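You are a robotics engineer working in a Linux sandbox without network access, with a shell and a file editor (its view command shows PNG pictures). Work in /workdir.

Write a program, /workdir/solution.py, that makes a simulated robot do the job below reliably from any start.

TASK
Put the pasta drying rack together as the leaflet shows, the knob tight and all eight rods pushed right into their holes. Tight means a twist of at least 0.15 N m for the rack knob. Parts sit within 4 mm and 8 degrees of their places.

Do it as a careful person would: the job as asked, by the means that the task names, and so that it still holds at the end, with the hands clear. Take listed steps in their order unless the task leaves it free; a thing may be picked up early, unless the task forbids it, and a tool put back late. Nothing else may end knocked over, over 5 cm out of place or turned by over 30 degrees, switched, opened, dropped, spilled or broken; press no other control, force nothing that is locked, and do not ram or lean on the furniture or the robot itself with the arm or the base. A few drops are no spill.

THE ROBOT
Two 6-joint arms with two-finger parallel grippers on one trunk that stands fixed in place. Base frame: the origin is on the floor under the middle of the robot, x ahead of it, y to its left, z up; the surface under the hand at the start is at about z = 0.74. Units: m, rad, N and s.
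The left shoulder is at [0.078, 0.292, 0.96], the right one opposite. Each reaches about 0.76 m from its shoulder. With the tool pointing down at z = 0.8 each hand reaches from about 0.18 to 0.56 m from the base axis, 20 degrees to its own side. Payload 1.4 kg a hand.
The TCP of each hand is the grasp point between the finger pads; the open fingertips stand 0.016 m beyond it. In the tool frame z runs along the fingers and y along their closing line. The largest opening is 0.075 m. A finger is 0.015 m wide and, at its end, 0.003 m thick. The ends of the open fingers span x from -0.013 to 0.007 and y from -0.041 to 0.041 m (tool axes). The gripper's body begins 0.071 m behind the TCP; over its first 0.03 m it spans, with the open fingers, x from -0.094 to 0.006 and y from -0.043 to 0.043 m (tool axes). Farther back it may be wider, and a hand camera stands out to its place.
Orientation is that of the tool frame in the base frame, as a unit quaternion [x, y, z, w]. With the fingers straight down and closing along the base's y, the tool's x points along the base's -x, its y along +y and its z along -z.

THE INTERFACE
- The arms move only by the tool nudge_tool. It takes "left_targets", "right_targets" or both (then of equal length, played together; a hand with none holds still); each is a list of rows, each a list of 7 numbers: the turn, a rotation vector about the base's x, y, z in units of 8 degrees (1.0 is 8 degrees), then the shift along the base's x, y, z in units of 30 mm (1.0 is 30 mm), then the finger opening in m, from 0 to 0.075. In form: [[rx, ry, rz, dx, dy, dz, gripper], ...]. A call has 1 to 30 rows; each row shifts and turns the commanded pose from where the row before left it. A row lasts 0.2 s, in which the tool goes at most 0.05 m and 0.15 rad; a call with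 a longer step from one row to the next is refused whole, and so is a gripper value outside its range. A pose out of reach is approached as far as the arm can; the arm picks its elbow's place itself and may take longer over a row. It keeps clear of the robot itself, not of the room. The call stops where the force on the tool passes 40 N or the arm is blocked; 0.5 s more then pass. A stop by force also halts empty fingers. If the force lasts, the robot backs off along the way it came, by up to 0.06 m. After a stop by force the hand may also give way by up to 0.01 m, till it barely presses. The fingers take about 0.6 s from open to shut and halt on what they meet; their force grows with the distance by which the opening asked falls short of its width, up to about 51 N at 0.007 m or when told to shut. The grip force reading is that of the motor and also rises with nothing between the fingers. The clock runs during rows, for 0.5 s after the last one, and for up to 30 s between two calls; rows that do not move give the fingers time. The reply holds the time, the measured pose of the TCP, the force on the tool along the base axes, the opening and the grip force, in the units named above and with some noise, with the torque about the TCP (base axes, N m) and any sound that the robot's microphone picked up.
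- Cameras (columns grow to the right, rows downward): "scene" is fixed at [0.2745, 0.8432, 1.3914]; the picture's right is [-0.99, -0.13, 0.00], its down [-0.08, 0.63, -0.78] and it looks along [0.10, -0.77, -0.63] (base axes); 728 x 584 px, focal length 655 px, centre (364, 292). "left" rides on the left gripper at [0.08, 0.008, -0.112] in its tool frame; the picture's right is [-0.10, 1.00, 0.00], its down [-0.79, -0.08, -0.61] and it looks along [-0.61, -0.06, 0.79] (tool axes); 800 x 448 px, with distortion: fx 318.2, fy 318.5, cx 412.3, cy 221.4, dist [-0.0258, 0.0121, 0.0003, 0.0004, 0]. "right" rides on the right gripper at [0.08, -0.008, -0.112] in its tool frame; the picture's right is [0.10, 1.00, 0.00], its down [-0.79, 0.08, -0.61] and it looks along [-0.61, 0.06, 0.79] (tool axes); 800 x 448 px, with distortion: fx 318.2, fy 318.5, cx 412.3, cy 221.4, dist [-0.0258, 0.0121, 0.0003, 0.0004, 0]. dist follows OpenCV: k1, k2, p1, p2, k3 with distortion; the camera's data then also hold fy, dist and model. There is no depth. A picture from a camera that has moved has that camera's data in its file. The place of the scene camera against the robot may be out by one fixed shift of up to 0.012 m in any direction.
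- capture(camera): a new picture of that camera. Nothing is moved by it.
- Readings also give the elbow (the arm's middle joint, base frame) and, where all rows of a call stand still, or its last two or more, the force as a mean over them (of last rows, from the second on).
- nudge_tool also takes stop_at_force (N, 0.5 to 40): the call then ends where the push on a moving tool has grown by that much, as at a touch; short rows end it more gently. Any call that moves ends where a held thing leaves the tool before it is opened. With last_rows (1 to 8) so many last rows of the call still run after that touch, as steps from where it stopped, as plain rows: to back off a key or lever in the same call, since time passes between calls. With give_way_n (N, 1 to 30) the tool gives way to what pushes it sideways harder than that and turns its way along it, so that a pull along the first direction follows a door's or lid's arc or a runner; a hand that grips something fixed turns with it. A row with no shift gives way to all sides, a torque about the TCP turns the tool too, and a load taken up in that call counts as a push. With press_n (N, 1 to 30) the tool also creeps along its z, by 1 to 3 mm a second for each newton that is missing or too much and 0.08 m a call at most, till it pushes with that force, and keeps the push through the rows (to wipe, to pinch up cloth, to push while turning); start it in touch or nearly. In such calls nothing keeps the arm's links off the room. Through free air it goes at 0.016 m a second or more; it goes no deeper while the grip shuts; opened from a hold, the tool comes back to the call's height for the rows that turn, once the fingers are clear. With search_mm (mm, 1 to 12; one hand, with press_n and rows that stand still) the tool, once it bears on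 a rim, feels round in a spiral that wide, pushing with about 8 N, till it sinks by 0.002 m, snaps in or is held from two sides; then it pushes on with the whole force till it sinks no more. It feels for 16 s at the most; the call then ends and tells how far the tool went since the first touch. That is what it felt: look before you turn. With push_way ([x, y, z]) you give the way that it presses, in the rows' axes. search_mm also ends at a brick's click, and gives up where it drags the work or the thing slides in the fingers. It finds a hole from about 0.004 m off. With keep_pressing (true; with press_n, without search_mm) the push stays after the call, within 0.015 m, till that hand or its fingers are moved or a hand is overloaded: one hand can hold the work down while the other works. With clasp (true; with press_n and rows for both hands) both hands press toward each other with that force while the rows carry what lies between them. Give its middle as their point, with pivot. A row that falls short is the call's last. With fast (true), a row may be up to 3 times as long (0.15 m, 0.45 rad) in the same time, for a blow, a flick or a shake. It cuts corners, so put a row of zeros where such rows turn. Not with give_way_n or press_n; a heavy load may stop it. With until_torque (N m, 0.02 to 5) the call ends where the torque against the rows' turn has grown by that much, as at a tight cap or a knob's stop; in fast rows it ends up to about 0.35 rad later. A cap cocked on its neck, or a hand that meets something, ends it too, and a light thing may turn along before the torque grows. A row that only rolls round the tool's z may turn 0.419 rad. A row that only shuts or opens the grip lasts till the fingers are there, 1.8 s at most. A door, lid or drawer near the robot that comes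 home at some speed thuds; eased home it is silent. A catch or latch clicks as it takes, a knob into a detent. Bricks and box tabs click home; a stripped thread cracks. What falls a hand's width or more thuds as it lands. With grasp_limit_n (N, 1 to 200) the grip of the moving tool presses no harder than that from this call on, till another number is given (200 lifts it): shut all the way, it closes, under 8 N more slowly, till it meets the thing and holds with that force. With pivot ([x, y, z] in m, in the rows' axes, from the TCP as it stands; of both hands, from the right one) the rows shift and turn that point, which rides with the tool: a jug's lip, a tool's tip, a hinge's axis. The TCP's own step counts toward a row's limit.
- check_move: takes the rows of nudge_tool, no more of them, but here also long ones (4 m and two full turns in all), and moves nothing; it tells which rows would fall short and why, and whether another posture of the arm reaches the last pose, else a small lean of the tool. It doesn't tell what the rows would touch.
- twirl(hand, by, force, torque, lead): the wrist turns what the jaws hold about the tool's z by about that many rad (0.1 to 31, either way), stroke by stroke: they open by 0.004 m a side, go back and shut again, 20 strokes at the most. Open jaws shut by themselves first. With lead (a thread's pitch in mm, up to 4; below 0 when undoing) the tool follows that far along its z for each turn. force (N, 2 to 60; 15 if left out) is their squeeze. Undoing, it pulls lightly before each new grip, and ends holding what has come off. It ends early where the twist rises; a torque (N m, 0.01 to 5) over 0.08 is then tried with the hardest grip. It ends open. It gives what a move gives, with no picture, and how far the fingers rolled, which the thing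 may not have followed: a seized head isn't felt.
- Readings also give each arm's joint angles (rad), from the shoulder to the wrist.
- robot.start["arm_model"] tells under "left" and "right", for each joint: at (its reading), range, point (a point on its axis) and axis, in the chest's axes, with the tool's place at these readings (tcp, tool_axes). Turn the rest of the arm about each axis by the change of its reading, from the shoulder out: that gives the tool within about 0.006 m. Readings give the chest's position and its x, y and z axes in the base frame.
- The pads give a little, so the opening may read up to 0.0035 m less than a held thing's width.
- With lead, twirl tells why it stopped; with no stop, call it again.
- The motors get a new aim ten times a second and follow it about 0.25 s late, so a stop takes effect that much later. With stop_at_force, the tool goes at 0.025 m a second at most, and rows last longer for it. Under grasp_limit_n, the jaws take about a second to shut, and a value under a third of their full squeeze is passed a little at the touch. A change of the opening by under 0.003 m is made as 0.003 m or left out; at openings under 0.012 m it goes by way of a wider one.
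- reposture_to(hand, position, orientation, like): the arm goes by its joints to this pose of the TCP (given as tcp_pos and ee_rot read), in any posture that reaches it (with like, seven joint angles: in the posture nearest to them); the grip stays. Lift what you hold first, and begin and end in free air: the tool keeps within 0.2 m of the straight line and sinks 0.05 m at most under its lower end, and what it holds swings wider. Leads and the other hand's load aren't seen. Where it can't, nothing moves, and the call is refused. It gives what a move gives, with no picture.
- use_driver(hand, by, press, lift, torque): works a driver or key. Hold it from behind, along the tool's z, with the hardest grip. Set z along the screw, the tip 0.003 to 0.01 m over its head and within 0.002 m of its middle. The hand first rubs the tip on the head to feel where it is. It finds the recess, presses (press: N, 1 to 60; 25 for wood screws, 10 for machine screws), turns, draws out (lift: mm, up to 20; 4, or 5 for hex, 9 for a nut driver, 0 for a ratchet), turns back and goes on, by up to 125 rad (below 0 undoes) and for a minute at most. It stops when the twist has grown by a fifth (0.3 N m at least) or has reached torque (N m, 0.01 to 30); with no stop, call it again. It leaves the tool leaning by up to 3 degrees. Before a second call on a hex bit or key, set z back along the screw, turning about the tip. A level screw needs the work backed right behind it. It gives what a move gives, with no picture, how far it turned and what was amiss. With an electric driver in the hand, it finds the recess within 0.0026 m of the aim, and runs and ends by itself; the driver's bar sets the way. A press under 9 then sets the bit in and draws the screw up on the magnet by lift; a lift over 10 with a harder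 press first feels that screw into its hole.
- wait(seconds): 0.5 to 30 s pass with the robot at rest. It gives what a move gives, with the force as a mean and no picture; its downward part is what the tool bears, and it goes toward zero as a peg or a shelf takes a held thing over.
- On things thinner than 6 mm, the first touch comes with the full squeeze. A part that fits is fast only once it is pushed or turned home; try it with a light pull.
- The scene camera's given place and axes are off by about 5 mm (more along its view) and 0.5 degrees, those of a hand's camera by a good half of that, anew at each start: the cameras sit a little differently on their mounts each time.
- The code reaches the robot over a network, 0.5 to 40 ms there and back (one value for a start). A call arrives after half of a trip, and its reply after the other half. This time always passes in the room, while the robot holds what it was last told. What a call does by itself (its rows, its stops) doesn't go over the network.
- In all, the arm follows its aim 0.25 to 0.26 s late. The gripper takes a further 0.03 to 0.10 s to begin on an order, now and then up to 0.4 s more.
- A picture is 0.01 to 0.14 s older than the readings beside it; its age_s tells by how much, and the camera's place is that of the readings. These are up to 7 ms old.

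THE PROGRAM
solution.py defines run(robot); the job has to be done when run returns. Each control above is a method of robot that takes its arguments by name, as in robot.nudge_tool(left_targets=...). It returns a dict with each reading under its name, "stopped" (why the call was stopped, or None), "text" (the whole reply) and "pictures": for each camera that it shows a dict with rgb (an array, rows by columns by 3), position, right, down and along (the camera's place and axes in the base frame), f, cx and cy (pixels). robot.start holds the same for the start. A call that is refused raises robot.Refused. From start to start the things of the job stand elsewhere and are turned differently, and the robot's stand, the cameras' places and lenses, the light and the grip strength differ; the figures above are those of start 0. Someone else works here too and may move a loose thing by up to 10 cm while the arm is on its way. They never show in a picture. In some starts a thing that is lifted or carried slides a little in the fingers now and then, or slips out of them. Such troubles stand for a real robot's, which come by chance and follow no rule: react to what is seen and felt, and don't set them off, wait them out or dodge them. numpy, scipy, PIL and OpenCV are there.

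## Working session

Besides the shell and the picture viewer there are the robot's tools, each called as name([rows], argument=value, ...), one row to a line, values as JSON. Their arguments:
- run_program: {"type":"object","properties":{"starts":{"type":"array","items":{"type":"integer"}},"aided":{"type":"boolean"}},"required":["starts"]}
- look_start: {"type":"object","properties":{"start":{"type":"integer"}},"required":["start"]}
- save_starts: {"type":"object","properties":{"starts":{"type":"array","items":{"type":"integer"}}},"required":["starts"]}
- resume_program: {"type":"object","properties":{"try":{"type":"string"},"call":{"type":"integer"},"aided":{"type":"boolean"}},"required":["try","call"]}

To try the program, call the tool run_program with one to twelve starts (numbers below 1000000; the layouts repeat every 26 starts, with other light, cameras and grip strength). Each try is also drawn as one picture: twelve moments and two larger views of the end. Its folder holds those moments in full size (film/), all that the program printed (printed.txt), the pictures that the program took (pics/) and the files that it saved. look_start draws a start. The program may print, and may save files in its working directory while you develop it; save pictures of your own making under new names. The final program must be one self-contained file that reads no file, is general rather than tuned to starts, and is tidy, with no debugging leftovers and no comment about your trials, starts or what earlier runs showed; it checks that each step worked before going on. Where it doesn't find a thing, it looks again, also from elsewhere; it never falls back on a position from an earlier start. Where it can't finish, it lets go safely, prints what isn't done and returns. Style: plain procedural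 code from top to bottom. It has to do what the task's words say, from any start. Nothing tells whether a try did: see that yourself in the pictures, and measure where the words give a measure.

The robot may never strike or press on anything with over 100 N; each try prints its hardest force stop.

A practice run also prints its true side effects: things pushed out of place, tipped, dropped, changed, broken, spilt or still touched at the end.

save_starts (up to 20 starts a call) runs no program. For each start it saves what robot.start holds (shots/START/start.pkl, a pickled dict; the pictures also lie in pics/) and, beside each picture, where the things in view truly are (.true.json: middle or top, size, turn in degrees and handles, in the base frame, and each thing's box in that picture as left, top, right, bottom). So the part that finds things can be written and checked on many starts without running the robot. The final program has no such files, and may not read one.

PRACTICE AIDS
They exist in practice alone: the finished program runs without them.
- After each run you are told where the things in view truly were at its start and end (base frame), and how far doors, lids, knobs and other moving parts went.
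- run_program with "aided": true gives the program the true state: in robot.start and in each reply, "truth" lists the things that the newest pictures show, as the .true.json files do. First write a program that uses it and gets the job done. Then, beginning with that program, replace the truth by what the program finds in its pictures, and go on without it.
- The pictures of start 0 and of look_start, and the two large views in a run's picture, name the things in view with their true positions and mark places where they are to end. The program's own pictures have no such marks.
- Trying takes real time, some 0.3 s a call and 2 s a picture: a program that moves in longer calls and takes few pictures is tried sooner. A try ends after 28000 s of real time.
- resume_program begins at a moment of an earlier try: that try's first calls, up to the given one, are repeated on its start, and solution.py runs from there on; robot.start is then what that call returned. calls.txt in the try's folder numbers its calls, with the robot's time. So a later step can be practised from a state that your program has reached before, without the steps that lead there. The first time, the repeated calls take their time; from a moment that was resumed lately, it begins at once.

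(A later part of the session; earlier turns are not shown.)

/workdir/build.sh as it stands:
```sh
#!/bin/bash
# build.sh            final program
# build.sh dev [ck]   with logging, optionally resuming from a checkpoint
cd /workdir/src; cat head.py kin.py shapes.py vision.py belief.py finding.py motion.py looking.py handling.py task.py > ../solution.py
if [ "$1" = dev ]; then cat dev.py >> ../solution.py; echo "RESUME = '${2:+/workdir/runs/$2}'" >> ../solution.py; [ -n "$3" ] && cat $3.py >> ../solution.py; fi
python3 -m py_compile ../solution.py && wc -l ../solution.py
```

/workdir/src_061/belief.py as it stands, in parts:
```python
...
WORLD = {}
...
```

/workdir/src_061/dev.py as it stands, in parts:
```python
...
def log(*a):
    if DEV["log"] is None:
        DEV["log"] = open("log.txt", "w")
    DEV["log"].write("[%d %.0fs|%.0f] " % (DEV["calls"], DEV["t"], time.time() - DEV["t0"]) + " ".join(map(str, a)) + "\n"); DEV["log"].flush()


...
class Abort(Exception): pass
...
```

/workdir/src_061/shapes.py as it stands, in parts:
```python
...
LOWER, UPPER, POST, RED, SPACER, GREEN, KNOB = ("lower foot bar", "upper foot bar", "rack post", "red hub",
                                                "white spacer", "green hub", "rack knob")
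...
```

View /workdir/tmp/a.png

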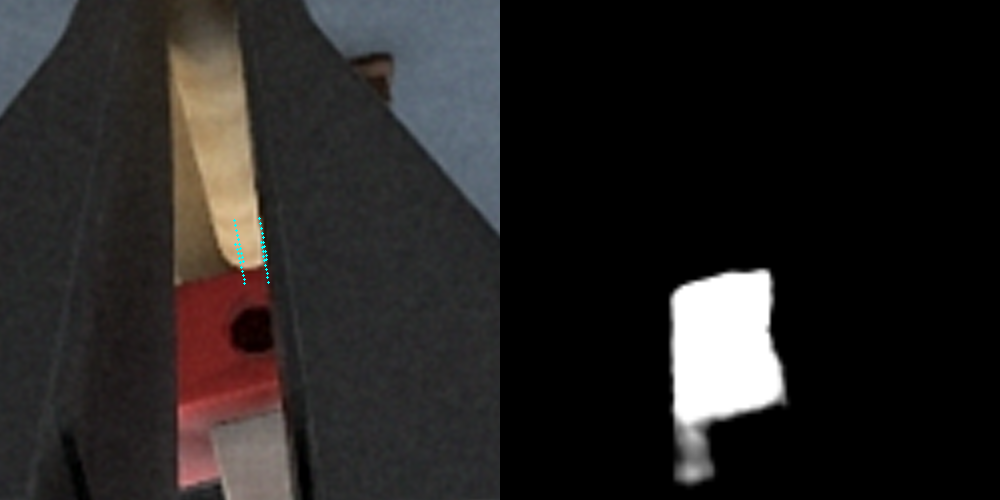

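```bash
cd /workdir; awk -F'[][ ]' '$2>=252 && $2<=341' runs/061_start334/log.txt | cut -c1-170 | head -75; sed -n 1,196p src/dev.py | grep -n "RESUME" 
```

```text
[252 434s|838]   see right KN 0.98/1.2 RE 0.89/0.8 SP 0.84/0.8 GR 0.89/0.8 r4 0.93/0.8 r3 0.87/0.9 r2 0.90/0.9 | 
[252 434s|838]   seated ('KN', np.True_, [0.2, 6.1, 0.4])
[252 434s|838] JOIN_RACK KN
[252 434s|838] STEP
[253 434s|840]   see scene LO 0.89/0.2 UP 0.91/0.2 RE 0.79/0.2 GR 0.92/0.2 KN 0.95/0.2 r1 0.87/0.2 r2 0.90/0.2 r3 0.91/0.2 r4 0.90/0.1 r5 0.28/0.1 r6 0.01/0.1 r7 0.61/0.1
[253 434s|840]   see scene r5 0.27/0.0 r6 0.01/0.0 r7 0.62/0.0 | 
[253 434s|846] TIGHTEN
[254 445s|853] TAKE_HOLD left LO [-80.   0.   4.] [  0. 135.   0.]
[256 448s|856]   see left LO 0.94/0.6 PO 0.83/0.8 UP 0.96/0.6 r5 0.91/1.9 | 
[259 452s|861]   grip left 39.5
[261 457s|869]   see right KN 0.93/0.5 GR 0.83/0.3 SP 0.84/0.3 RE 0.91/0.2 r1 0.90/0.5 | 
[264 461s|877]   grip right 30.2
[265 465s|886]   move right miss [ 0.8 -0.1  0.1] F[-1.8, -4.1, -2.7] M0.04 w30.2 | 
[267 471s|898]   grip right 30.2
[268 475s|906]   move right miss [ 1.9 -0.5  0.2] F[-1.8, -4.4, 0.2] M0.08 w30.2 | 
[270 480s|917]   grip right 30.2
[271 484s|926]   move right miss [ 1.6 -0.8  1.1] F[-0.7, -3.6, 0.4] M0.09 w30.2 | 
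[273 490s|936]   grip right 30.2
[274 494s|949]   move right miss [ 1.6 -1.2 -0.2] F[-0.8, -2.2, -2.0] M0.02 w30.0 | 
[276 500s|959]   grip right 30.2
[277 504s|968]   move right miss [ 2.1 -1.1  1.4] F[-1.5, -2.6, 0.4] M0.04 w30.2 | 
[279 508s|979]   see right KN 0.96/2.8 GR 0.86/1.7 SP 0.84/1.8 RE 0.93/1.9 r1 0.82/1.3 | 
[279 508s|979]   check_knob 4.5
[280 510s|982]   grip right 30.2
[281 514s|990]   move right miss [ 0.8 -2.1  2.5] F[-1.9, -2.3, 0.2] M0.07 w30.2 | 
[283 520s|1003]   grip right 30.0
[284 524s|1012]   move right miss [ 0.2 -1.3  0.6] F[-1.2, -3.0, -0.6] M0.04 w30.0 | 
[286 529s|1021]   grip right 29.8
[287 533s|1030]   move right miss [ 1.5 -0.7 -0.5] F[-2.0, -2.4, -0.5] M0.10 w29.8 | 
[289 539s|1041]   grip right 30.0
[290 543s|1050]   move right miss [ 0.4 -0.4  0.1] F[-1.9, -3.9, 0.0] M0.05 w30.0 | 
[292 549s|1060]   grip right 30.0
[293 553s|1070]   move right miss [1.1 0.  0.2] F[-1.6, -5.5, 0.0] M0.02 w30.0 | 
[295 558s|1079]   see right KN 0.92/2.3 GR 0.87/1.4 SP 0.84/1.5 RE 0.87/1.7 r1 0.80/3.9 | 
[295 558s|1079]   check_knob 3.3
[296 560s|1082]   grip right 30.0
[297 564s|1091]   move right miss [ 1.6 -0.4  1.6] F[-2.4, -4.0, 0.4] M0.07 w30.0 | 
[299 571s|1102]   grip right 30.0
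[300 575s|1110]   move right miss [ 0.9 -0.7  0.5] F[0.6, -2.5, -0.6] M0.03 w30.0 | 
[302 580s|1118]   grip right 29.6
[303 584s|1129]   move right miss [ 1.4  0.4 -1.5] F[-0.9, -3.3, -2.0] M0.02 w29.6 | 
[305 590s|1143]   grip right 29.8
[306 594s|1154]   move right miss [ 0.3 -0.4  0.6] F[-1.0, -1.2, 0.7] M0.07 w29.8 | 
[308 599s|1166]   grip right 30.0
[309 603s|1177]   move right miss [ 0.6 -0.6 -0.1] F[-1.0, -3.9, 0.8] M0.06 w30.0 | 
[311 608s|1186]   see right KN 0.89/2.0 GR 0.89/0.5 SP 0.84/0.5 RE 0.90/0.4 r1 0.89/0.6 | 
[311 608s|1187]   check_knob 1.9
[312 609s|1190]   grip right 29.8
[313 613s|1201]   move right miss [0.6 0.6 0.4] F[-1.6, -4.0, 0.1] M0.03 w29.6 | 
[315 619s|1214]   grip right 29.8
[316 623s|1225]   move right miss [ 1.6 -0.5  0.5] F[-1.0, -2.8, 0.0] M0.04 w29.8 | 
[318 628s|1241]   grip right 30.0
[319 633s|1252]   move right miss [1.  0.1 0.7] F[-2.8, -5.3, 0.6] M0.06 w30.0 | 
[321 638s|1264]   grip right 30.2
[322 642s|1277]   move right miss [ 1.3 -0.1  2. ] F[0.8, 0.0, 1.4] M0.09 w30.0 | 
[324 648s|1291]   grip right 30.0
[325 652s|1301]   move right miss [ 0.8 -0.5  0.4] F[-1.1, -2.7, 0.0] M0.07 w30.0 | 
[327 656s|1310]   see right KN 0.90/2.2 GR 0.90/1.0 SP 0.83/1.0 RE 0.89/1.0 r1 0.82/0.9 | 
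[327 656s|1310]   check_knob 0.3
[328 657s|1312]   grip right 30.0
[329 662s|1323]   move right miss [1.  1.5 1.5] F[-0.9, -3.1, -0.2] M0.24 w29.8 | 
[331 667s|1330]   grip right 29.8
[332 670s|1338] STOPPED nudge_tool stopped in row 6 (right hand): the torque grew by the amount asked; the commanded pose is now the measured one
[332 670s|1338] TEXT nudge_tool stopped in row 6 (right hand): the torque grew by the amount asked; the commanded pose is now the measured one
[332 670s|1338]   move right miss [-4.2  0.8  0.4] F[-1.9, -1.2, 0.1] M0.02 w29.5 | 
[334 672s|1344]   see right KN 0.90/3.5 GR 0.89/3.4 SP 0.84/3.3 RE 0.91/3.3 r2 0.84/0.7 r1 0.92/0.7 | 
[334 672s|1344]   check_knob 0.2
[335 674s|1347]   grip right 29.5
[336 675s|1350] STOPPED nudge_tool stopped in row 4 (right hand): the torque grew by the amount asked; the commanded pose is now the measured one
[336 675s|1350] TEXT nudge_tool stopped in row 4 (right hand): the torque grew by the amount asked; the commanded pose is now the measured one
[336 675s|1350]   move right miss [-3.5  0.7 -1.4] F[-2.8, -1.6, -2.1] M0.03 w29.5 | 
[338 676s|1354]   see right KN 0.89/2.9 GR 0.87/2.8 SP 0.84/2.8 RE 0.93/2.8 r2 0.84/0.7 r1 0.93/0.7 | 
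[338 676s|1354]   check_knob 0.0
[339 678s|1356]   grip left 59.7
[341 679s|1359]   see left LO 0.87/0.7 UP 0.97/0.8 PO 0.83/0.8 r5 0.86/1.1 r6 0.83/3.9 r7 0.69/3.4 | 
188:        if RESUME: resume(robot, "/workdir/runs/" + [r for r in RESUME.replace("/workdir/runs/", "").split(",") if r.split("/")[0].split("_")[1] == os.getcwd().split("_")[-1]][0])
```

```bash
cd /workdir; sed -n 118,196p src/dev.py | cut -c1-220; awk -F'[][ ]' '$2>=66 && $2<=73' runs/060_start328/log.txt | cut -c1-170; sed -n 68,75p runs/060_start328/calls.txt; awk -F'[][ ]' '$2>=45 && $2<=72' runs/060_start329/log.txt | cut -c1-200
```

```text
        if after: log(" ", name, after(r, *a))
        return r
    globals()[name] = g


for _n in "survey pick take_hold set_down move_aside draw_in make_way fit_on tighten turn_rack push_pair retake_rod inspect get_clear join_rack forget give_up".split(): logged(_n)
logged("choose_site", lambda r: show(WORLD["site"]) + str(WORLD["table"]) + "".join("\n    %s trim %s off %s" % (h, 1e3 * ARMS[h]["errors"][TRIM], 1e3 * ARMS[h]["errors"][OFFSET]) for h in SIDE))
logged("sight_tip", lambda r, rod, hole: "%s %.2f %s" % (SHORT[rod], r, (1e3 * tip_in(rod, hole)).round(1)))
logged("check_knob", lambda r, h: round(r * 1e3, 1))
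logged("search_in_hand", lambda r, p, n, s, h, w: (r, p["camera"], show(THINGS[n]["T"])))
logged("look_nearby", lambda r, p, n: (SHORT[n], show(where(n))))
def lateral_report():
    out = []
    for hole, rod in sorted(WORLD["holes"].items()):
        H = hole_pose(hole, HOLE_DEPTH); d = apply(inv(H), where(rod)[:3, 3]); way = -H[:3, 2]
        ccw = np.sign(np.cross(way, H[:3, 1])[2])
        s = "%s%+04.0f lat %+.1f sag %.1f out %+.1f" % (hole[0][0], np.degrees(np.arctan2(way[1], way[0])), 1e3 * d[1] * ccw, 1e3 * abs(d[0]), -1e3 * d[2])
        t = [x for x in DEV.get("truth", []) if x["name"] == "drying rod"]
        hub = [x for x in DEV.get("truth", []) if x["name"] == hole[0]]
        if t and hub:
            x = min(t, key=lambda x: np.linalg.norm(x["centre"] - where(rod)[:3, 3])); e = 1e3 * (np.array(x["centre"]) - hub[0]["centre"])
            if np.linalg.norm(x["centre"] - where(rod)[:3, 3]) < 0.03:
                s += " true %+.1f %+d r %.1f" % (81 * np.radians((np.degrees(np.arctan2(e[1], e[0])) - hub[0]["yaw"] + 45) % 90 - 45), (x["yaw"] - hub[0]["yaw"] + 45) % 90 - 45, np.hypot(e[0], e[1]))
        out.append(s)
    return "".join("\n      ROD " + s for s in out)
def rod_report():
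    out = []
    for hole, rod in WORLD["holes"].items():
        t = [x["centre"] for x in DEV.get("truth", []) if x["name"] == "drying rod"]
        hub = [x["centre"] for x in DEV.get("truth", []) if x["name"] == hole[0]]
        s = "%s %.1f off %.1f" % (SHORT[rod], 1e3 * tip_in(rod, hole)[2], 1e3 * np.linalg.norm((where(rod) - hole_pose(hole, HOLE_DEPTH))[:3, 3]))
        if t and hub:
            d = np.array(min(t, key=lambda c: np.linalg.norm(c - where(rod)[:3, 3]))) - hub[0]
            s += " (true r %.1f z %.0f)" % (1e3 * np.hypot(d[0], d[1]), 1e3 * d[2])
        out.append(s)
    return " | ".join(out)
logged("check_rods", lambda r, rods: lateral_report() if len(WORLD["holes"]) == 8 else rod_report())
_nudge_rod = nudge_rod
def nudge_rod(hole, hand, G, back):
    R = (where(hole[0]) @ G)[:3, :3]; way = -hole_pose(hole, 0)[:3, 2]
    log("NUDGE %s%+04.0f" % (hole[0][0], np.degrees(np.arctan2(way[1], way[0]))), hand, "push ccw %+d" % np.sign(np.cross(way, -back)[2]), "in tool", (-unit(back) @ R).round(2), "lean %.0f" % np.degrees(np.arccos(-R[2, 2
    DEV["nudge"] = hole, hand, G, back
    _nudge_rod(hole, hand, G, back); DEV["nudge"] = None
_ask = ask
def ask(control, **k):
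    r = _ask(control, **k)
    if DEV.get("nudge"):
        hole, hand, G, back = DEV["nudge"]; d = apply(tool_pose(hand), 0.008 * UP) - apply(where(hole[0]) @ G, 0.008 * UP)
        if np.linalg.norm(d) < 0.018: log("    tip short %.1f along %.1f up %.1f" % (1e3 * d @ unit(back), 1e3 * d @ hole_pose(hole, 0)[:3, 2], 1e3 * d[2]))
    return r
logged("relocate_rack", lambda r, p, poses: (r, len(poses), show(where(LOWER))))
logged("seated", lambda r, n: (SHORT[n], r, np.round(np.multiply(off_seat(n), [1e3, 1e3, 57]), 1).tolist()))
logged("enter", lambda r, n, T: SHORT[n] + " " + show(T))
logged("grip", lambda r, h, o: "%s %.1f" % (h, 1e3 * ARMS[h]["width"]))

class Abort(Exception): pass


_next_step = next_step
def next_step():
    checkpoint(); log("STEP")
    if time.time() - DEV["t0"] > DEV.get("limit", 6000) or WORLD["failures"] > DEV.get("fails", 4):
        log("ABORT"); raise Abort()
    _next_step()


def run(robot):
    robot = Counted(robot)
    try:
        DEV["t0"] = time.time()
        if RESUME: resume(robot, "/workdir/runs/" + [r for r in RESUME.replace("/workdir/runs/", "").split(",") if r.split("/")[0].split("_")[1] == os.getcwd().split("_")[-1]][0])
        else: begin(robot)
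        work(robot)
        log("END"); checkpoint()
        if "truth" in DEV: picture("scene")
    except Abort:
        if "truth" in DEV: picture("scene")
    except Exception:
        log(traceback.format_exc()); raise
[66 97s|224]   grip left 39.6
[68 98s|228]   see left UP 0.97/0.4 LO 0.95/0.4 PO 0.84/0.7 r4 0.80/0.8 | 
[68 98s|228] STEP
[69 98s|230]   see scene LO 0.79/0.0 PO 0.96/0.0 SP 0.96/0.0 GR 0.97/0.0 KN 0.96/0.0 r1 0.86/0.1 r2 0.80/0.0 r3 0.75/0.1 r4 0.85/0.1 | 
[69 98s|230]   see scene  | 
[69 98s|230] FIT_ON UP
[70 101s|234] STOPPED nudge_tool stopped in row 6 (left hand): the held thing left the tool; the commanded pose is now the measured one
[70 101s|234] TEXT nudge_tool stopped in row 6 (left hand): the held thing left the tool; the commanded pose is now the measured one
[70 101s|234] PRINT Setback: a move was stopped: stopped in row 6 (left hand): the held thing left the tool; the commanded pose is now the measured one
[70 101s|234] AT follow < follow < travel < carry < fit_on < next_step < next_step < work
[70 101s|234] GET_CLEAR
[70 101s|234] FORGET UP
[71 101s|237]   see left LO 0.95/0.5 PO 0.89/0.7 RE 0.96/0.9 SP 0.91/1.2 GR 0.87/1.6 KN 0.98/1.0 r4 0.61/0.8 r5 0.93/1.3 r6 0.93/1.3 r7 0.90/1.3 | 
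[71 101s|238]   see left r4 0.62/0.0 | 
[72 101s|244]   see right LO 0.90/0.3 RE 0.96/0.2 SP 0.91/0.2 GR 0.93/0.2 KN 0.97/0.2 r5 0.84/0.2 r6 0.85/0.2 r7 0.84/0.2 r8 0.85/0.2 | 
[72 101s|244]   see right  | 
[72 101s|246] STEP
[73 101s|251]   see scene LO 0.83/0.0 PO 0.97/0.0 SP 0.97/0.0 GR 0.97/0.0 KN 0.96/0.0 r1 0.86/0.0 r2 0.80/0.0 r3 0.74/0.0 r4 0.85/0.1 | 
[73 101s|251]   see scene  | 
68 98.0 s capture
69 98.3 s capture
70 100.9 s nudge_tool
71 100.9 s capture
72 103.6 s capture
73 105.3 s capture
74 109.2 s nudge_tool
75 109.2 s capture
[45 69s|170]   see left UP 0.98/2.1 LO 0.10/1.4 RE 0.92/1.8 KN 0.98/1.9 | 
[48 73s|174]   grip left 39.6
[50 75s|178]   see left UP 0.98/1.5 LO 0.09/0.3 RE 0.92/0.4 KN 0.98/0.4 | 
[50 75s|178] STEP
[51 75s|181]   see scene LO 0.31/0.2 PO 0.94/0.3 SP 0.98/0.1 GR 0.96/0.2 KN 0.95/0.1 r1 0.87/0.1 r2 0.88/0.1 r3 0.78/0.1 r4 0.81/0.2 r5 0.87/0.3 r6 0.90/0.3 r7 0.85/0.3 r8 0.87/0.3 | 
[51 75s|182]   see scene LO 0.87/0.7 | 
[51 75s|182]   relocate_rack (np.True_, 3, '[465.4  -5.6 754. ] [ 0.  -0.  47.6]')
[51 75s|182]   see scene  | 
[51 75s|182] FIT_ON UP
[52 79s|188]   move left miss [-0.2 -0.9  0.8] F[5.2, -4.4, -2.7] M0.08 w39.6 | UP [-0.4 -1.1 34.9] [-0.1 -0.1 -0.4]
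[53 79s|191]   see left UP 0.98/0.1 LO 0.99/1.7 PO 0.95/1.6 GR 0.96/1.6 RE 0.94/1.7 | UP [ 0.2  0.2 34.2] [ 0.   0.  -0.7]
[54 83s|197]   move right miss [ 0.5 -3.3 -0.1] F[-0.5, -0.3, 2.3] M0.00 w74.7 | UP [ 0.   0.7 33.8] [ 0.   0.1 -0.7]
[56 83s|202]   see right UP 0.89/0.4 LO 0.92/0.3 GR 0.87/0.4 PO 0.90/0.2 | UP [ 0.3  0.8 34.1] [ 0.4 -0.1 -0.5]
[56 83s|203]   see left UP 0.98/0.3 LO 0.99/0.3 PO 0.93/0.4 GR 0.96/0.4 RE 0.91/0.3 | UP [ 0.2  0.7 34.1] [ 0.3 -0.1 -0.6]
[57 85s|207]   move left miss [-0.3  1.2 -0.8] F[-0.1, 0.0, -0.1] M-0.02 w39.6 | UP [-0.2  1.3 16.1] [ 0.2 -0.   0.1]
[59 85s|210]   see right UP 0.91/0.3 LO 0.92/0.1 GR 0.95/0.1 PO 0.90/0.2 r5 0.89/0.4 | UP [-0.2  1.4 16.3] [ 0.2 -0.1  0.2]
[59 85s|210]   see left UP 0.97/0.3 LO 0.99/0.5 PO 0.89/0.3 GR 0.89/0.5 RE 0.92/0.6 | UP [-0.3  1.1 16.4] [ 0.1 -0.1  0.1]
[60 87s|212]   move left miss [-0.  -0.3 -0.7] F[0.8, -1.3, -1.1] M0.02 w39.6 | UP [-0.1 -0.3 16.1] [-0.3 -0.1  0. ]
[62 87s|215]   see right UP 0.92/0.3 LO 0.92/0.1 GR 0.89/0.1 PO 0.90/0.1 r5 0.90/0.2 | UP [ 0.1 -0.2 16. ] [-0.3 -0.1  0.1]
[62 87s|215]   see left UP 0.97/0.1 LO 0.99/0.1 PO 0.91/0.1 GR 0.95/0.1 RE 0.91/0.2 | UP [-0.  -0.4 16.1] [-0.3 -0.1  0. ]
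[63 89s|217]   move left miss [0.4 0.2 3.1] F[-0.5, -0.3, 1.9] M-0.06 w39.6 | UP [ 0.6  0.4 11.8] [-0.1 -0.2  0.3]
[64 90s|219]   move left miss [-1.7  1.7 -3.7] F[-1.0, -0.7, -0.3] M0.05 w39.6 | UP [-1.8  1.7  6.3] [ 0.4  0.5 -0. ]
[65 91s|221]   move left miss [-1.7  1.5 -0.1] F[-0.9, 0.9, 0.0] M0.00 w39.6 | UP [-1.7  1.6  0.7] [0.2 0.2 0. ]
[66 92s|222]   grip left 59.7
[68 94s|225]   see right UP 0.92/2.5 LO 0.91/2.6 GR 0.94/0.2 PO 0.94/0.1 r5 0.91/0.1 | 
[69 94s|228]   see left UP 0.96/1.2 LO 0.99/0.6 PO 0.95/0.5 GR 0.94/0.6 RE 0.94/0.8 | 
[69 94s|228]   seated ('UP', np.True_, [0.4, -0.0, 0.4])
[69 94s|228] JOIN_RACK UP
[69 94s|228] STEP
[70 94s|230]   see scene PO 0.89/0.0 RE 0.96/0.0 SP 0.98/0.0 KN 0.95/0.0 r1 0.87/0.0 r2 0.90/0.0 r3 0.87/0.0 r4 0.88/0.0 | 
[70 94s|230]   see scene  | 
[70 94s|230]   seated ('PO', np.False_, [129.2, -122.8, 95.4])
[70 94s|231] PICK PO 
[71 98s|234] TAKE_HOLD left PO [ -7.   0. -12.] [ 0. 85.  0.]
```

```bash
cd /workdir; sed -i 's/draw_in make_way fit_on/draw_in right_bar make_way fit_on/' src/dev.py; cat > src/x8.py <<'EOF'
_ns2 = next_step
def next_step():
    if POST in WORLD["rack"]:
        log("ENOUGH"); raise Abort()
    _ns2()
EOF
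./build.sh dev 060_start328/ck/072.pkl,060_start329/ck/050.pkl x8
```

```text
3086 ../solution.py
```

resume_program(try="060_start328", call=72, aided=true)

```text
start 328: the program ran to its end; ended at 207 s after 83 calls; force stops 0; side effects: none; picture: runs/062_start328/film.png
truly, at the start (base frame, m): lower foot bar middle [0.593, 0.043, 0.754], turned 102.0 degrees; upper foot bar middle [0.485, 0.029, 0.754], turned -77.0 degrees; rack post middle [0.412, 0.236, 0.753], turned -85.0 degrees; red hub middle [0.36, -0.18, 0.752], turned 100.0 degrees; white spacer middle [0.516, -0.193, 0.757], turned 5.0 degrees; green hub middle [0.654, -0.308, 0.752], turned -74.0 degrees; drying rod middle [0.384, 0.341, 0.759], turned -56.0 degrees; drying rod middle [0.419, 0.365, 0.759], turned -56.0 degrees; drying rod middle [0.454, 0.389, 0.759], turned -56.0 degrees; drying rod middle [0.489, 0.412, 0.759], turned -56.0 degrees; drying rod middle [0.346, -0.379, 0.759], turned -73.0 degrees; drying rod middle [0.386, -0.366, 0.759], turned -73.0 degrees; drying rod middle [0.427, -0.354, 0.759], turned -73.0 degrees; drying rod middle [0.468, -0.342, 0.759], turned -73.0 degrees; rack knob middle [0.516, -0.129, 0.756], turned -74.0 degrees; rod rest middle [0.407, -0.36, 0.75], turned -73.0 degrees
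truly, at the end (base frame, m): lower foot bar middle [0.415, 0.003, 0.754], turned -135.0 degrees; upper foot bar middle [0.415, 0.003, 0.754], turned -45.0 degrees; rack post middle [0.415, 0.003, 0.876], turned -135.0 degrees; red hub middle [0.36, -0.18, 0.752], turned 100.0 degrees; white spacer middle [0.516, -0.193, 0.757], turned 5.0 degrees; green hub middle [0.654, -0.308, 0.752], turned -74.0 degrees; drying rod middle [0.384, 0.341, 0.759], turned -56.0 degrees; drying rod middle [0.419, 0.365, 0.759], turned -56.0 degrees; drying rod middle [0.454, 0.389, 0.759], turned -56.0 degrees; drying rod middle [0.489, 0.412, 0.759], turned -56.0 degrees; drying rod middle [0.346, -0.379, 0.759], turned -73.0 degrees; drying rod middle [0.386, -0.366, 0.759], turned -73.0 degrees; drying rod middle [0.427, -0.354, 0.759], turned -73.0 degrees; drying rod middle [0.468, -0.342, 0.759], turned -73.0 degrees; rack knob middle [0.516, -0.129, 0.756], turned -74.0 degrees; rod rest middle [0.407, -0.36, 0.75], turned -73.0 degrees
```

resume_program(try="060_start329", call=50, aided=true)

```text
start 329: the program crashed; ended at 75 s after 0 calls; force stops 0; side effects: pasta cross is still touched; picture: runs/063_start329/film.png
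truly, at the start (base frame, m): lower foot bar middle [0.443, -0.143, 0.754], turned -164.0 degrees; upper foot bar middle [0.276, -0.059, 0.754], turned 91.0 degrees; rack post middle [0.461, 0.118, 0.753], turned -80.0 degrees; red hub middle [0.335, -0.281, 0.752], turned -11.0 degrees; white spacer middle [0.592, -0.363, 0.757], turned -1.0 degrees; green hub middle [0.402, -0.029, 0.752], turned -64.0 degrees; drying rod middle [0.424, 0.301, 0.759], turned -104.0 degrees; drying rod middle [0.465, 0.291, 0.759], turned -104.0 degrees; drying rod middle [0.506, 0.28, 0.759], turned -104.0 degrees; drying rod middle [0.547, 0.27, 0.759], turned -104.0 degrees; drying rod middle [0.355, -0.426, 0.759], turned -105.0 degrees; drying rod middle [0.396, -0.437, 0.759], turned -105.0 degrees; drying rod middle [0.437, -0.448, 0.759], turned -105.0 degrees; drying rod middle [0.477, -0.46, 0.759], turned -105.0 degrees; rack knob middle [0.563, -0.25, 0.756], turned 68.0 degrees; rod rest middle [0.416, -0.443, 0.75], turned -105.0 degrees
truly, at the end (base frame, m): lower foot bar middle [0.473, -0.013, 0.754], turned -132.0 degrees; upper foot bar middle [0.276, -0.058, 0.785], turned 90.0 degrees; rack post middle [0.461, 0.118, 0.753], turned -80.0 degrees; red hub middle [0.335, -0.281, 0.752], turned -11.0 degrees; white spacer middle [0.592, -0.363, 0.757], turned -1.0 degrees; green hub middle [0.565, -0.008, 0.752], turned -50.0 degrees; drying rod middle [0.424, 0.301, 0.759], turned -104.0 degrees; drying rod middle [0.465, 0.291, 0.759], turned -104.0 degrees; drying rod middle [0.506, 0.28, 0.759], turned -104.0 degrees; drying rod middle [0.547, 0.27, 0.759], turned -104.0 degrees; drying rod middle [0.355, -0.426, 0.759], turned -105.0 degrees; drying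 rod middle [0.396, -0.437, 0.759], turned -105.0 degrees; drying rod middle [0.437, -0.448, 0.759], turned -105.0 degrees; drying rod middle [0.477, -0.46, 0.759], turned -105.0 degrees; rack knob middle [0.563, -0.25, 0.756], turned 68.0 degrees; rod rest middle [0.416, -0.443, 0.75], turned -105.0 degrees
Traceback (most recent call last):
  File "solution.py", line 3072, in run
    if RESUME: resume(robot, "/workdir/runs/" + [r for r in RESUME.replace("/workdir/runs/", "").split(",") if r.split("/")[0].split("_")[1] == os.getcwd().split("_")[-1]][0])
               ~~~~~~^^^^^^^^^^^^^^^^^^^^^^^^^^^^^^^^^^^^^^^^^^^^^^^^^^^^^^^^^^^^^^^^^^^^^^^^^^^^^^^^^^^^^^^^^^^^^^^^^^^^^^^^^^^^^^^^^^^^^^^^^^^^^^^^^^^^^^^^^^^^^^^^^^^^^^^^^^
  File "solution.py", line 2950, in resume
    begin(robot) if "left" in robot.start.get("pictures", {}) else None
    ~~~~~^^^^^^^
  File "solution.py", line 1171, in begin
    "mount": inv(forward(hand, q)) @ stated_pose(start["pictures"][hand])}
                                                 ~~~~~~~~~~~~~~~~~^^^^^^
KeyError: 'right'
```

```bash
cd /workdir; sed -i 's/    begin(robot) if "left" in robot.start.get("pictures", {}) else None/    begin(robot) if {"left", "right", "scene"} <= set(robot.start.get("pictures", {})) else None/' src/dev.py; ./build.sh dev 060_start328/ck/072.pkl,060_start329/ck/050.pkl x8; head -40 runs/062_start328/log.txt | cut -c1-200
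```

```text
3086 ../solution.py
[72 0s|0] STEP
[73 0s|1]   see scene LO 0.83/0.0 PO 0.97/0.0 SP 0.97/0.0 GR 0.96/0.0 KN 0.96/0.0 r1 0.86/0.0 r2 0.80/0.0 r3 0.74/0.0 r4 0.85/0.1 | 
[73 0s|1]   see scene  | 
[73 0s|3]   enter UP [355.2 118.4 760. ] [  1.3 126.7 126.7]
[73 0s|3]   see scene UP 0.96/0.4 | 
[73 0s|3]   seated ('UP', np.False_, [129.6, 6.0, 97.5])
[73 0s|3] MAKE_WAY UP
[73 0s|3] RIGHT_BAR UP right [-45.  12.   0.] [ 84.2 -37.5 -37.5] 
[76 113s|12]   see right UP 0.98/3.3 LO 0.90/3.2 PO 0.88/3.2 r4 0.74/3.5 | 
[81 119s|16]   grip right 27.6
[81 119s|16] FORGET UP
[82 124s|23]   move right miss [ 0.6 -0.7 -1.9] F[-2.3, -0.8, 2.4] M-0.05 w27.6 | 
[83 125s|24]   grip right 37.6
[85 127s|29] STEP
[86 127s|31]   see scene LO 0.82/0.1 PO 0.95/0.1 SP 0.97/0.0 GR 0.97/0.0 KN 0.96/0.0 r1 0.86/0.1 r2 0.80/0.1 r3 0.75/0.1 r4 0.85/0.1 r5 0.93/0.0 r6 0.90/0.0 | 
[86 127s|31]   see scene  | 
[89 138s|39]   see left LO 0.89/0.2 PO 0.91/0.4 RE 0.95/0.6 SP 0.92/0.4 GR 0.90/0.6 KN 0.97/0.3 r1 0.67/0.9 r2 0.75/0.8 r3 0.75/0.8 r4 0.81/0.7 r5 0.93/0.8 r6 0.93/0.9 r7 0.90/0.9 | 
[89 138s|39]   see left  | 
[89 138s|42]   enter UP [359.7  93.2 754. ] [ 0.   0.  23.8]
[89 138s|42]   see left UP 0.97/0.0 | 
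[89 138s|42]   seated ('UP', np.False_, [105.6, -0.1, 68.7])
[89 138s|42] PICK UP 
[89 138s|42] TAKE_HOLD left UP [-42.    0.    6.5] [  0. 166.   0.]
[91 144s|46]   see left UP 0.98/0.5 LO 0.93/1.5 PO 0.85/1.1 r4 0.87/1.1 | 
[94 148s|49]   grip left 39.6
[96 150s|52]   see left UP 0.97/0.5 LO 0.94/0.6 PO 0.80/0.4 r4 0.80/0.4 | 
[96 150s|52] STEP
[97 150s|53]   see scene LO 0.86/0.0 PO 0.96/0.1 SP 0.97/0.0 GR 0.97/0.0 KN 0.96/0.0 r1 0.86/0.1 r2 0.80/0.1 r3 0.74/0.1 r4 0.85/0.1 r5 0.91/0.0 r6 0.90/0.0 | 
[97 150s|53]   see scene  | 
[97 150s|53] FIT_ON UP
[98 153s|56]   move left miss [-0.7  2.   1.7] F[-3.0, 2.6, -1.0] M0.01 w39.6 | UP [-0.4  2.3 35.8] [-0.1 -0.1  0.5]
[99 153s|57]   see left UP 0.97/0.1 LO 0.99/1.7 RE 0.98/0.8 r7 0.92/1.0 r8 0.88/1.1 | UP [-0.8  3.9 35.7] [-0.2 -0.1  0.5]
[100 157s|61]   move right miss [ 1.7 -0.2 -3.3] F[0.5, -0.4, 2.1] M-0.06 w74.4 | UP [ 0.7  2.5 35.7] [-0.3 -0.1  0.5]
[102 157s|63]   see right UP 0.98/1.8 LO 0.94/1.8 KN 0.93/1.3 PO 0.91/1.8 | UP [ 0.8  2.5 35.4] [-0.  -0.4  0.6]
[102 157s|63]   see left UP 0.97/0.3 LO 0.99/0.2 RE 0.97/0.3 r7 0.92/0.3 r8 0.91/0.3 | UP [ 0.8  2.4 35.5] [-0.1 -0.3  0.5]
[103 159s|65]   move left miss [-0.2  0.1  1.4] F[0.5, -0.3, 0.2] M0.02 w39.6 | UP [-0.2  0.  18.5] [-0.2 -0.  -0.1]
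[105 159s|67]   see right UP 0.97/0.1 LO 0.96/0.1 KN 0.90/0.1 PO 0.89/0.1 | UP [-0.1 -0.1 18.5] [-0.1 -0.  -0.1]
[105 159s|67]   see left UP 0.97/0.1 LO 0.98/0.1 RE 0.95/0.1 r7 0.94/0.2 r8 0.87/0.2 | UP [-0.1 -0.  18.5] [-0.1  0.  -0.1]
[106 161s|69]   move left miss [ 0.2 -0.5 -0.2] F[0.7, -0.3, -0.3] M0.03 w39.6 | UP [ 0.3 -0.5  8.5] [-0.   0.1 -0.1]
[107 162s|70]   move left miss [ 0.4 -0.2 -0.8] F[0.8, -0.1, 0.0] M-0.04 w39.6 | UP [ 0.4 -0.2  0.1] [ 0.2  0.1 -0. ]
```

resume_program(try="060_start329", call=50, aided=true)

```text
start 329: the program ran to its end; ended at 212 s after 124 calls; force stops 0; side effects: none; picture: runs/064_start329/film.png
truly, at the start (base frame, m): lower foot bar middle [0.443, -0.143, 0.754], turned -164.0 degrees; upper foot bar middle [0.276, -0.059, 0.754], turned 91.0 degrees; rack post middle [0.461, 0.118, 0.753], turned -80.0 degrees; red hub middle [0.335, -0.281, 0.752], turned -11.0 degrees; white spacer middle [0.592, -0.363, 0.757], turned -1.0 degrees; green hub middle [0.402, -0.029, 0.752], turned -64.0 degrees; drying rod middle [0.424, 0.301, 0.759], turned -104.0 degrees; drying rod middle [0.465, 0.291, 0.759], turned -104.0 degrees; drying rod middle [0.506, 0.28, 0.759], turned -104.0 degrees; drying rod middle [0.547, 0.27, 0.759], turned -104.0 degrees; drying rod middle [0.355, -0.426, 0.759], turned -105.0 degrees; drying rod middle [0.396, -0.437, 0.759], turned -105.0 degrees; drying rod middle [0.437, -0.448, 0.759], turned -105.0 degrees; drying rod middle [0.477, -0.46, 0.759], turned -105.0 degrees; rack knob middle [0.563, -0.25, 0.756], turned 68.0 degrees; rod rest middle [0.416, -0.443, 0.75], turned -105.0 degrees
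truly, at the end (base frame, m): lower foot bar middle [0.417, -0.025, 0.754], turned -135.0 degrees; upper foot bar middle [0.417, -0.025, 0.754], turned 135.0 degrees; rack post middle [0.417, -0.025, 0.876], turned -135.0 degrees; red hub middle [0.335, -0.281, 0.752], turned -11.0 degrees; white spacer middle [0.592, -0.363, 0.757], turned -1.0 degrees; green hub middle [0.565, -0.008, 0.752], turned -50.0 degrees; drying rod middle [0.424, 0.301, 0.759], turned -104.0 degrees; drying rod middle [0.465, 0.291, 0.759], turned -104.0 degrees; drying rod middle [0.506, 0.28, 0.759], turned -104.0 degrees; drying rod middle [0.547, 0.27, 0.759], turned -104.0 degrees; drying rod middle [0.355, -0.426, 0.759], turned -105.0 degrees; drying rod middle [0.396, -0.437, 0.759], turned -105.0 degrees; drying rod middle [0.437, -0.448, 0.759], turned -105.0 degrees; drying rod middle [0.477, -0.46, 0.759], turned -105.0 degrees; rack knob middle [0.563, -0.25, 0.756], turned 68.0 degrees; rod rest middle [0.486, 0.285, 0.75], turned -104.0 degrees
[110] Setback: the rack post is not where it was
[123] Setback: a move was stopped: stopped in row 6 (left hand): the held thing left the tool; the commanded pose is now the measured one
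```

```bash
cd /workdir; sed -i 's/if POST in WORLD\["rack"\]:/if KNOB in WORLD["rack"]:/' src/x8.py; ./build.sh dev "" x8; cat > tmp/sum.sh <<'EOF'
#!/bin/bash
for d in /workdir/runs/$1_start*; do echo "$(basename $d) $(tail -1 $d/log.txt | cut -c1-30) :: $(grep -E 'PRINT|look_nearby|relocate_rack|RIGHT_BAR|search_in_hand \((np.)?True' $d/log.txt | sed 's/ [0-9]*s|[0-9]*\] */]/; s/PRINT Setback: //; s/a move was stopped: stopped in row [0-9]* //; s/; the commanded.*//' | cut -c1-48 | head -12 | tr '\n' '|')"; done
EOF
chmod +x tmp/sum.sh; tmp/sum.sh 061
```

```text
3086 ../solution.py
061_start328 [679 1025s|1963] END :: [678]PRINT The rack is together, its knob tight |
061_start329 [692 1039s|1924] END :: [432]relocate_rack (np.False_, 11, '[398.9 -16.4|[432]the rack has not turned as it should|[433]relocate_rack (np.False_, 9, '[399.  -16.4 |[691]PRINT The rack is together, its knob tight |
061_start333 [636 950s|1769] END :: [635]PRINT The rack is together, its knob tight |
061_start334 [651 1212s|2213] END :: [72]look_nearby ('KN', '[ 582.7 -319.2  756. ] [|[77]look_nearby ('KN', '[ 582.7 -319.3  756. ] [|[82]look_nearby ('KN', '[ 582.7 -319.3  756. ] [|[149]search_in_hand (True, 'left', '[ 9.9 -0.3  |[374]search_in_hand (True, 'left', '[-21.8   0.6|[380]search_in_hand (True, 'left', '[-18.7   0. |[650]PRINT The rack is together, its knob tight |
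061_start335 [682 1028s|1895] END :: [15]the upper foot bar is not where it was|[681]PRINT The rack is together, its knob tight |
061_start336 [674 1031s|1935] END :: [673]PRINT The rack is together, its knob tight |
061_start337 [686 1002s|1876] END :: [174]look_nearby ('KN', '[ 556.9 -168.8  756. ] |[466]the hub shows where a rod's tip should be|[485]search_in_hand (True, 'left', '[-16.5  -0.1|[685]PRINT The rack is together, its knob tight |
061_start338 [660 993s|1828] END :: [134]search_in_hand (True, 'left', '[-3.8 -0.2 1|[165]search_in_hand (True, 'right', '[ 2.   0.2 |[659]PRINT The rack is together, its knob tight |
061_start339 [666 986s|1834] END :: [56]look_nearby ('GR', '[ 552.2 -136.   751.9] [|[76]the rack post is not where it was|[439]search_in_hand (True, 'left', '[-19.7  -0.2|[665]PRINT The rack is together, its knob tight |
061_start340 [667 1021s|1920] END :: [508]search_in_hand (True, 'left', '[-21.1  -0.4|[666]PRINT The rack is together, its knob tight |
061_start341 [665 973s|1880] END :: [397]search_in_hand (True, 'right', '[-21.1  -0.|[664]PRINT The rack is together, its knob tight |
061_start342 [690 1029s|1857] END :: [180]search_in_hand (True, 'right', '[-0.5  0.3 |[689]PRINT The rack is together, its knob tight |
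```

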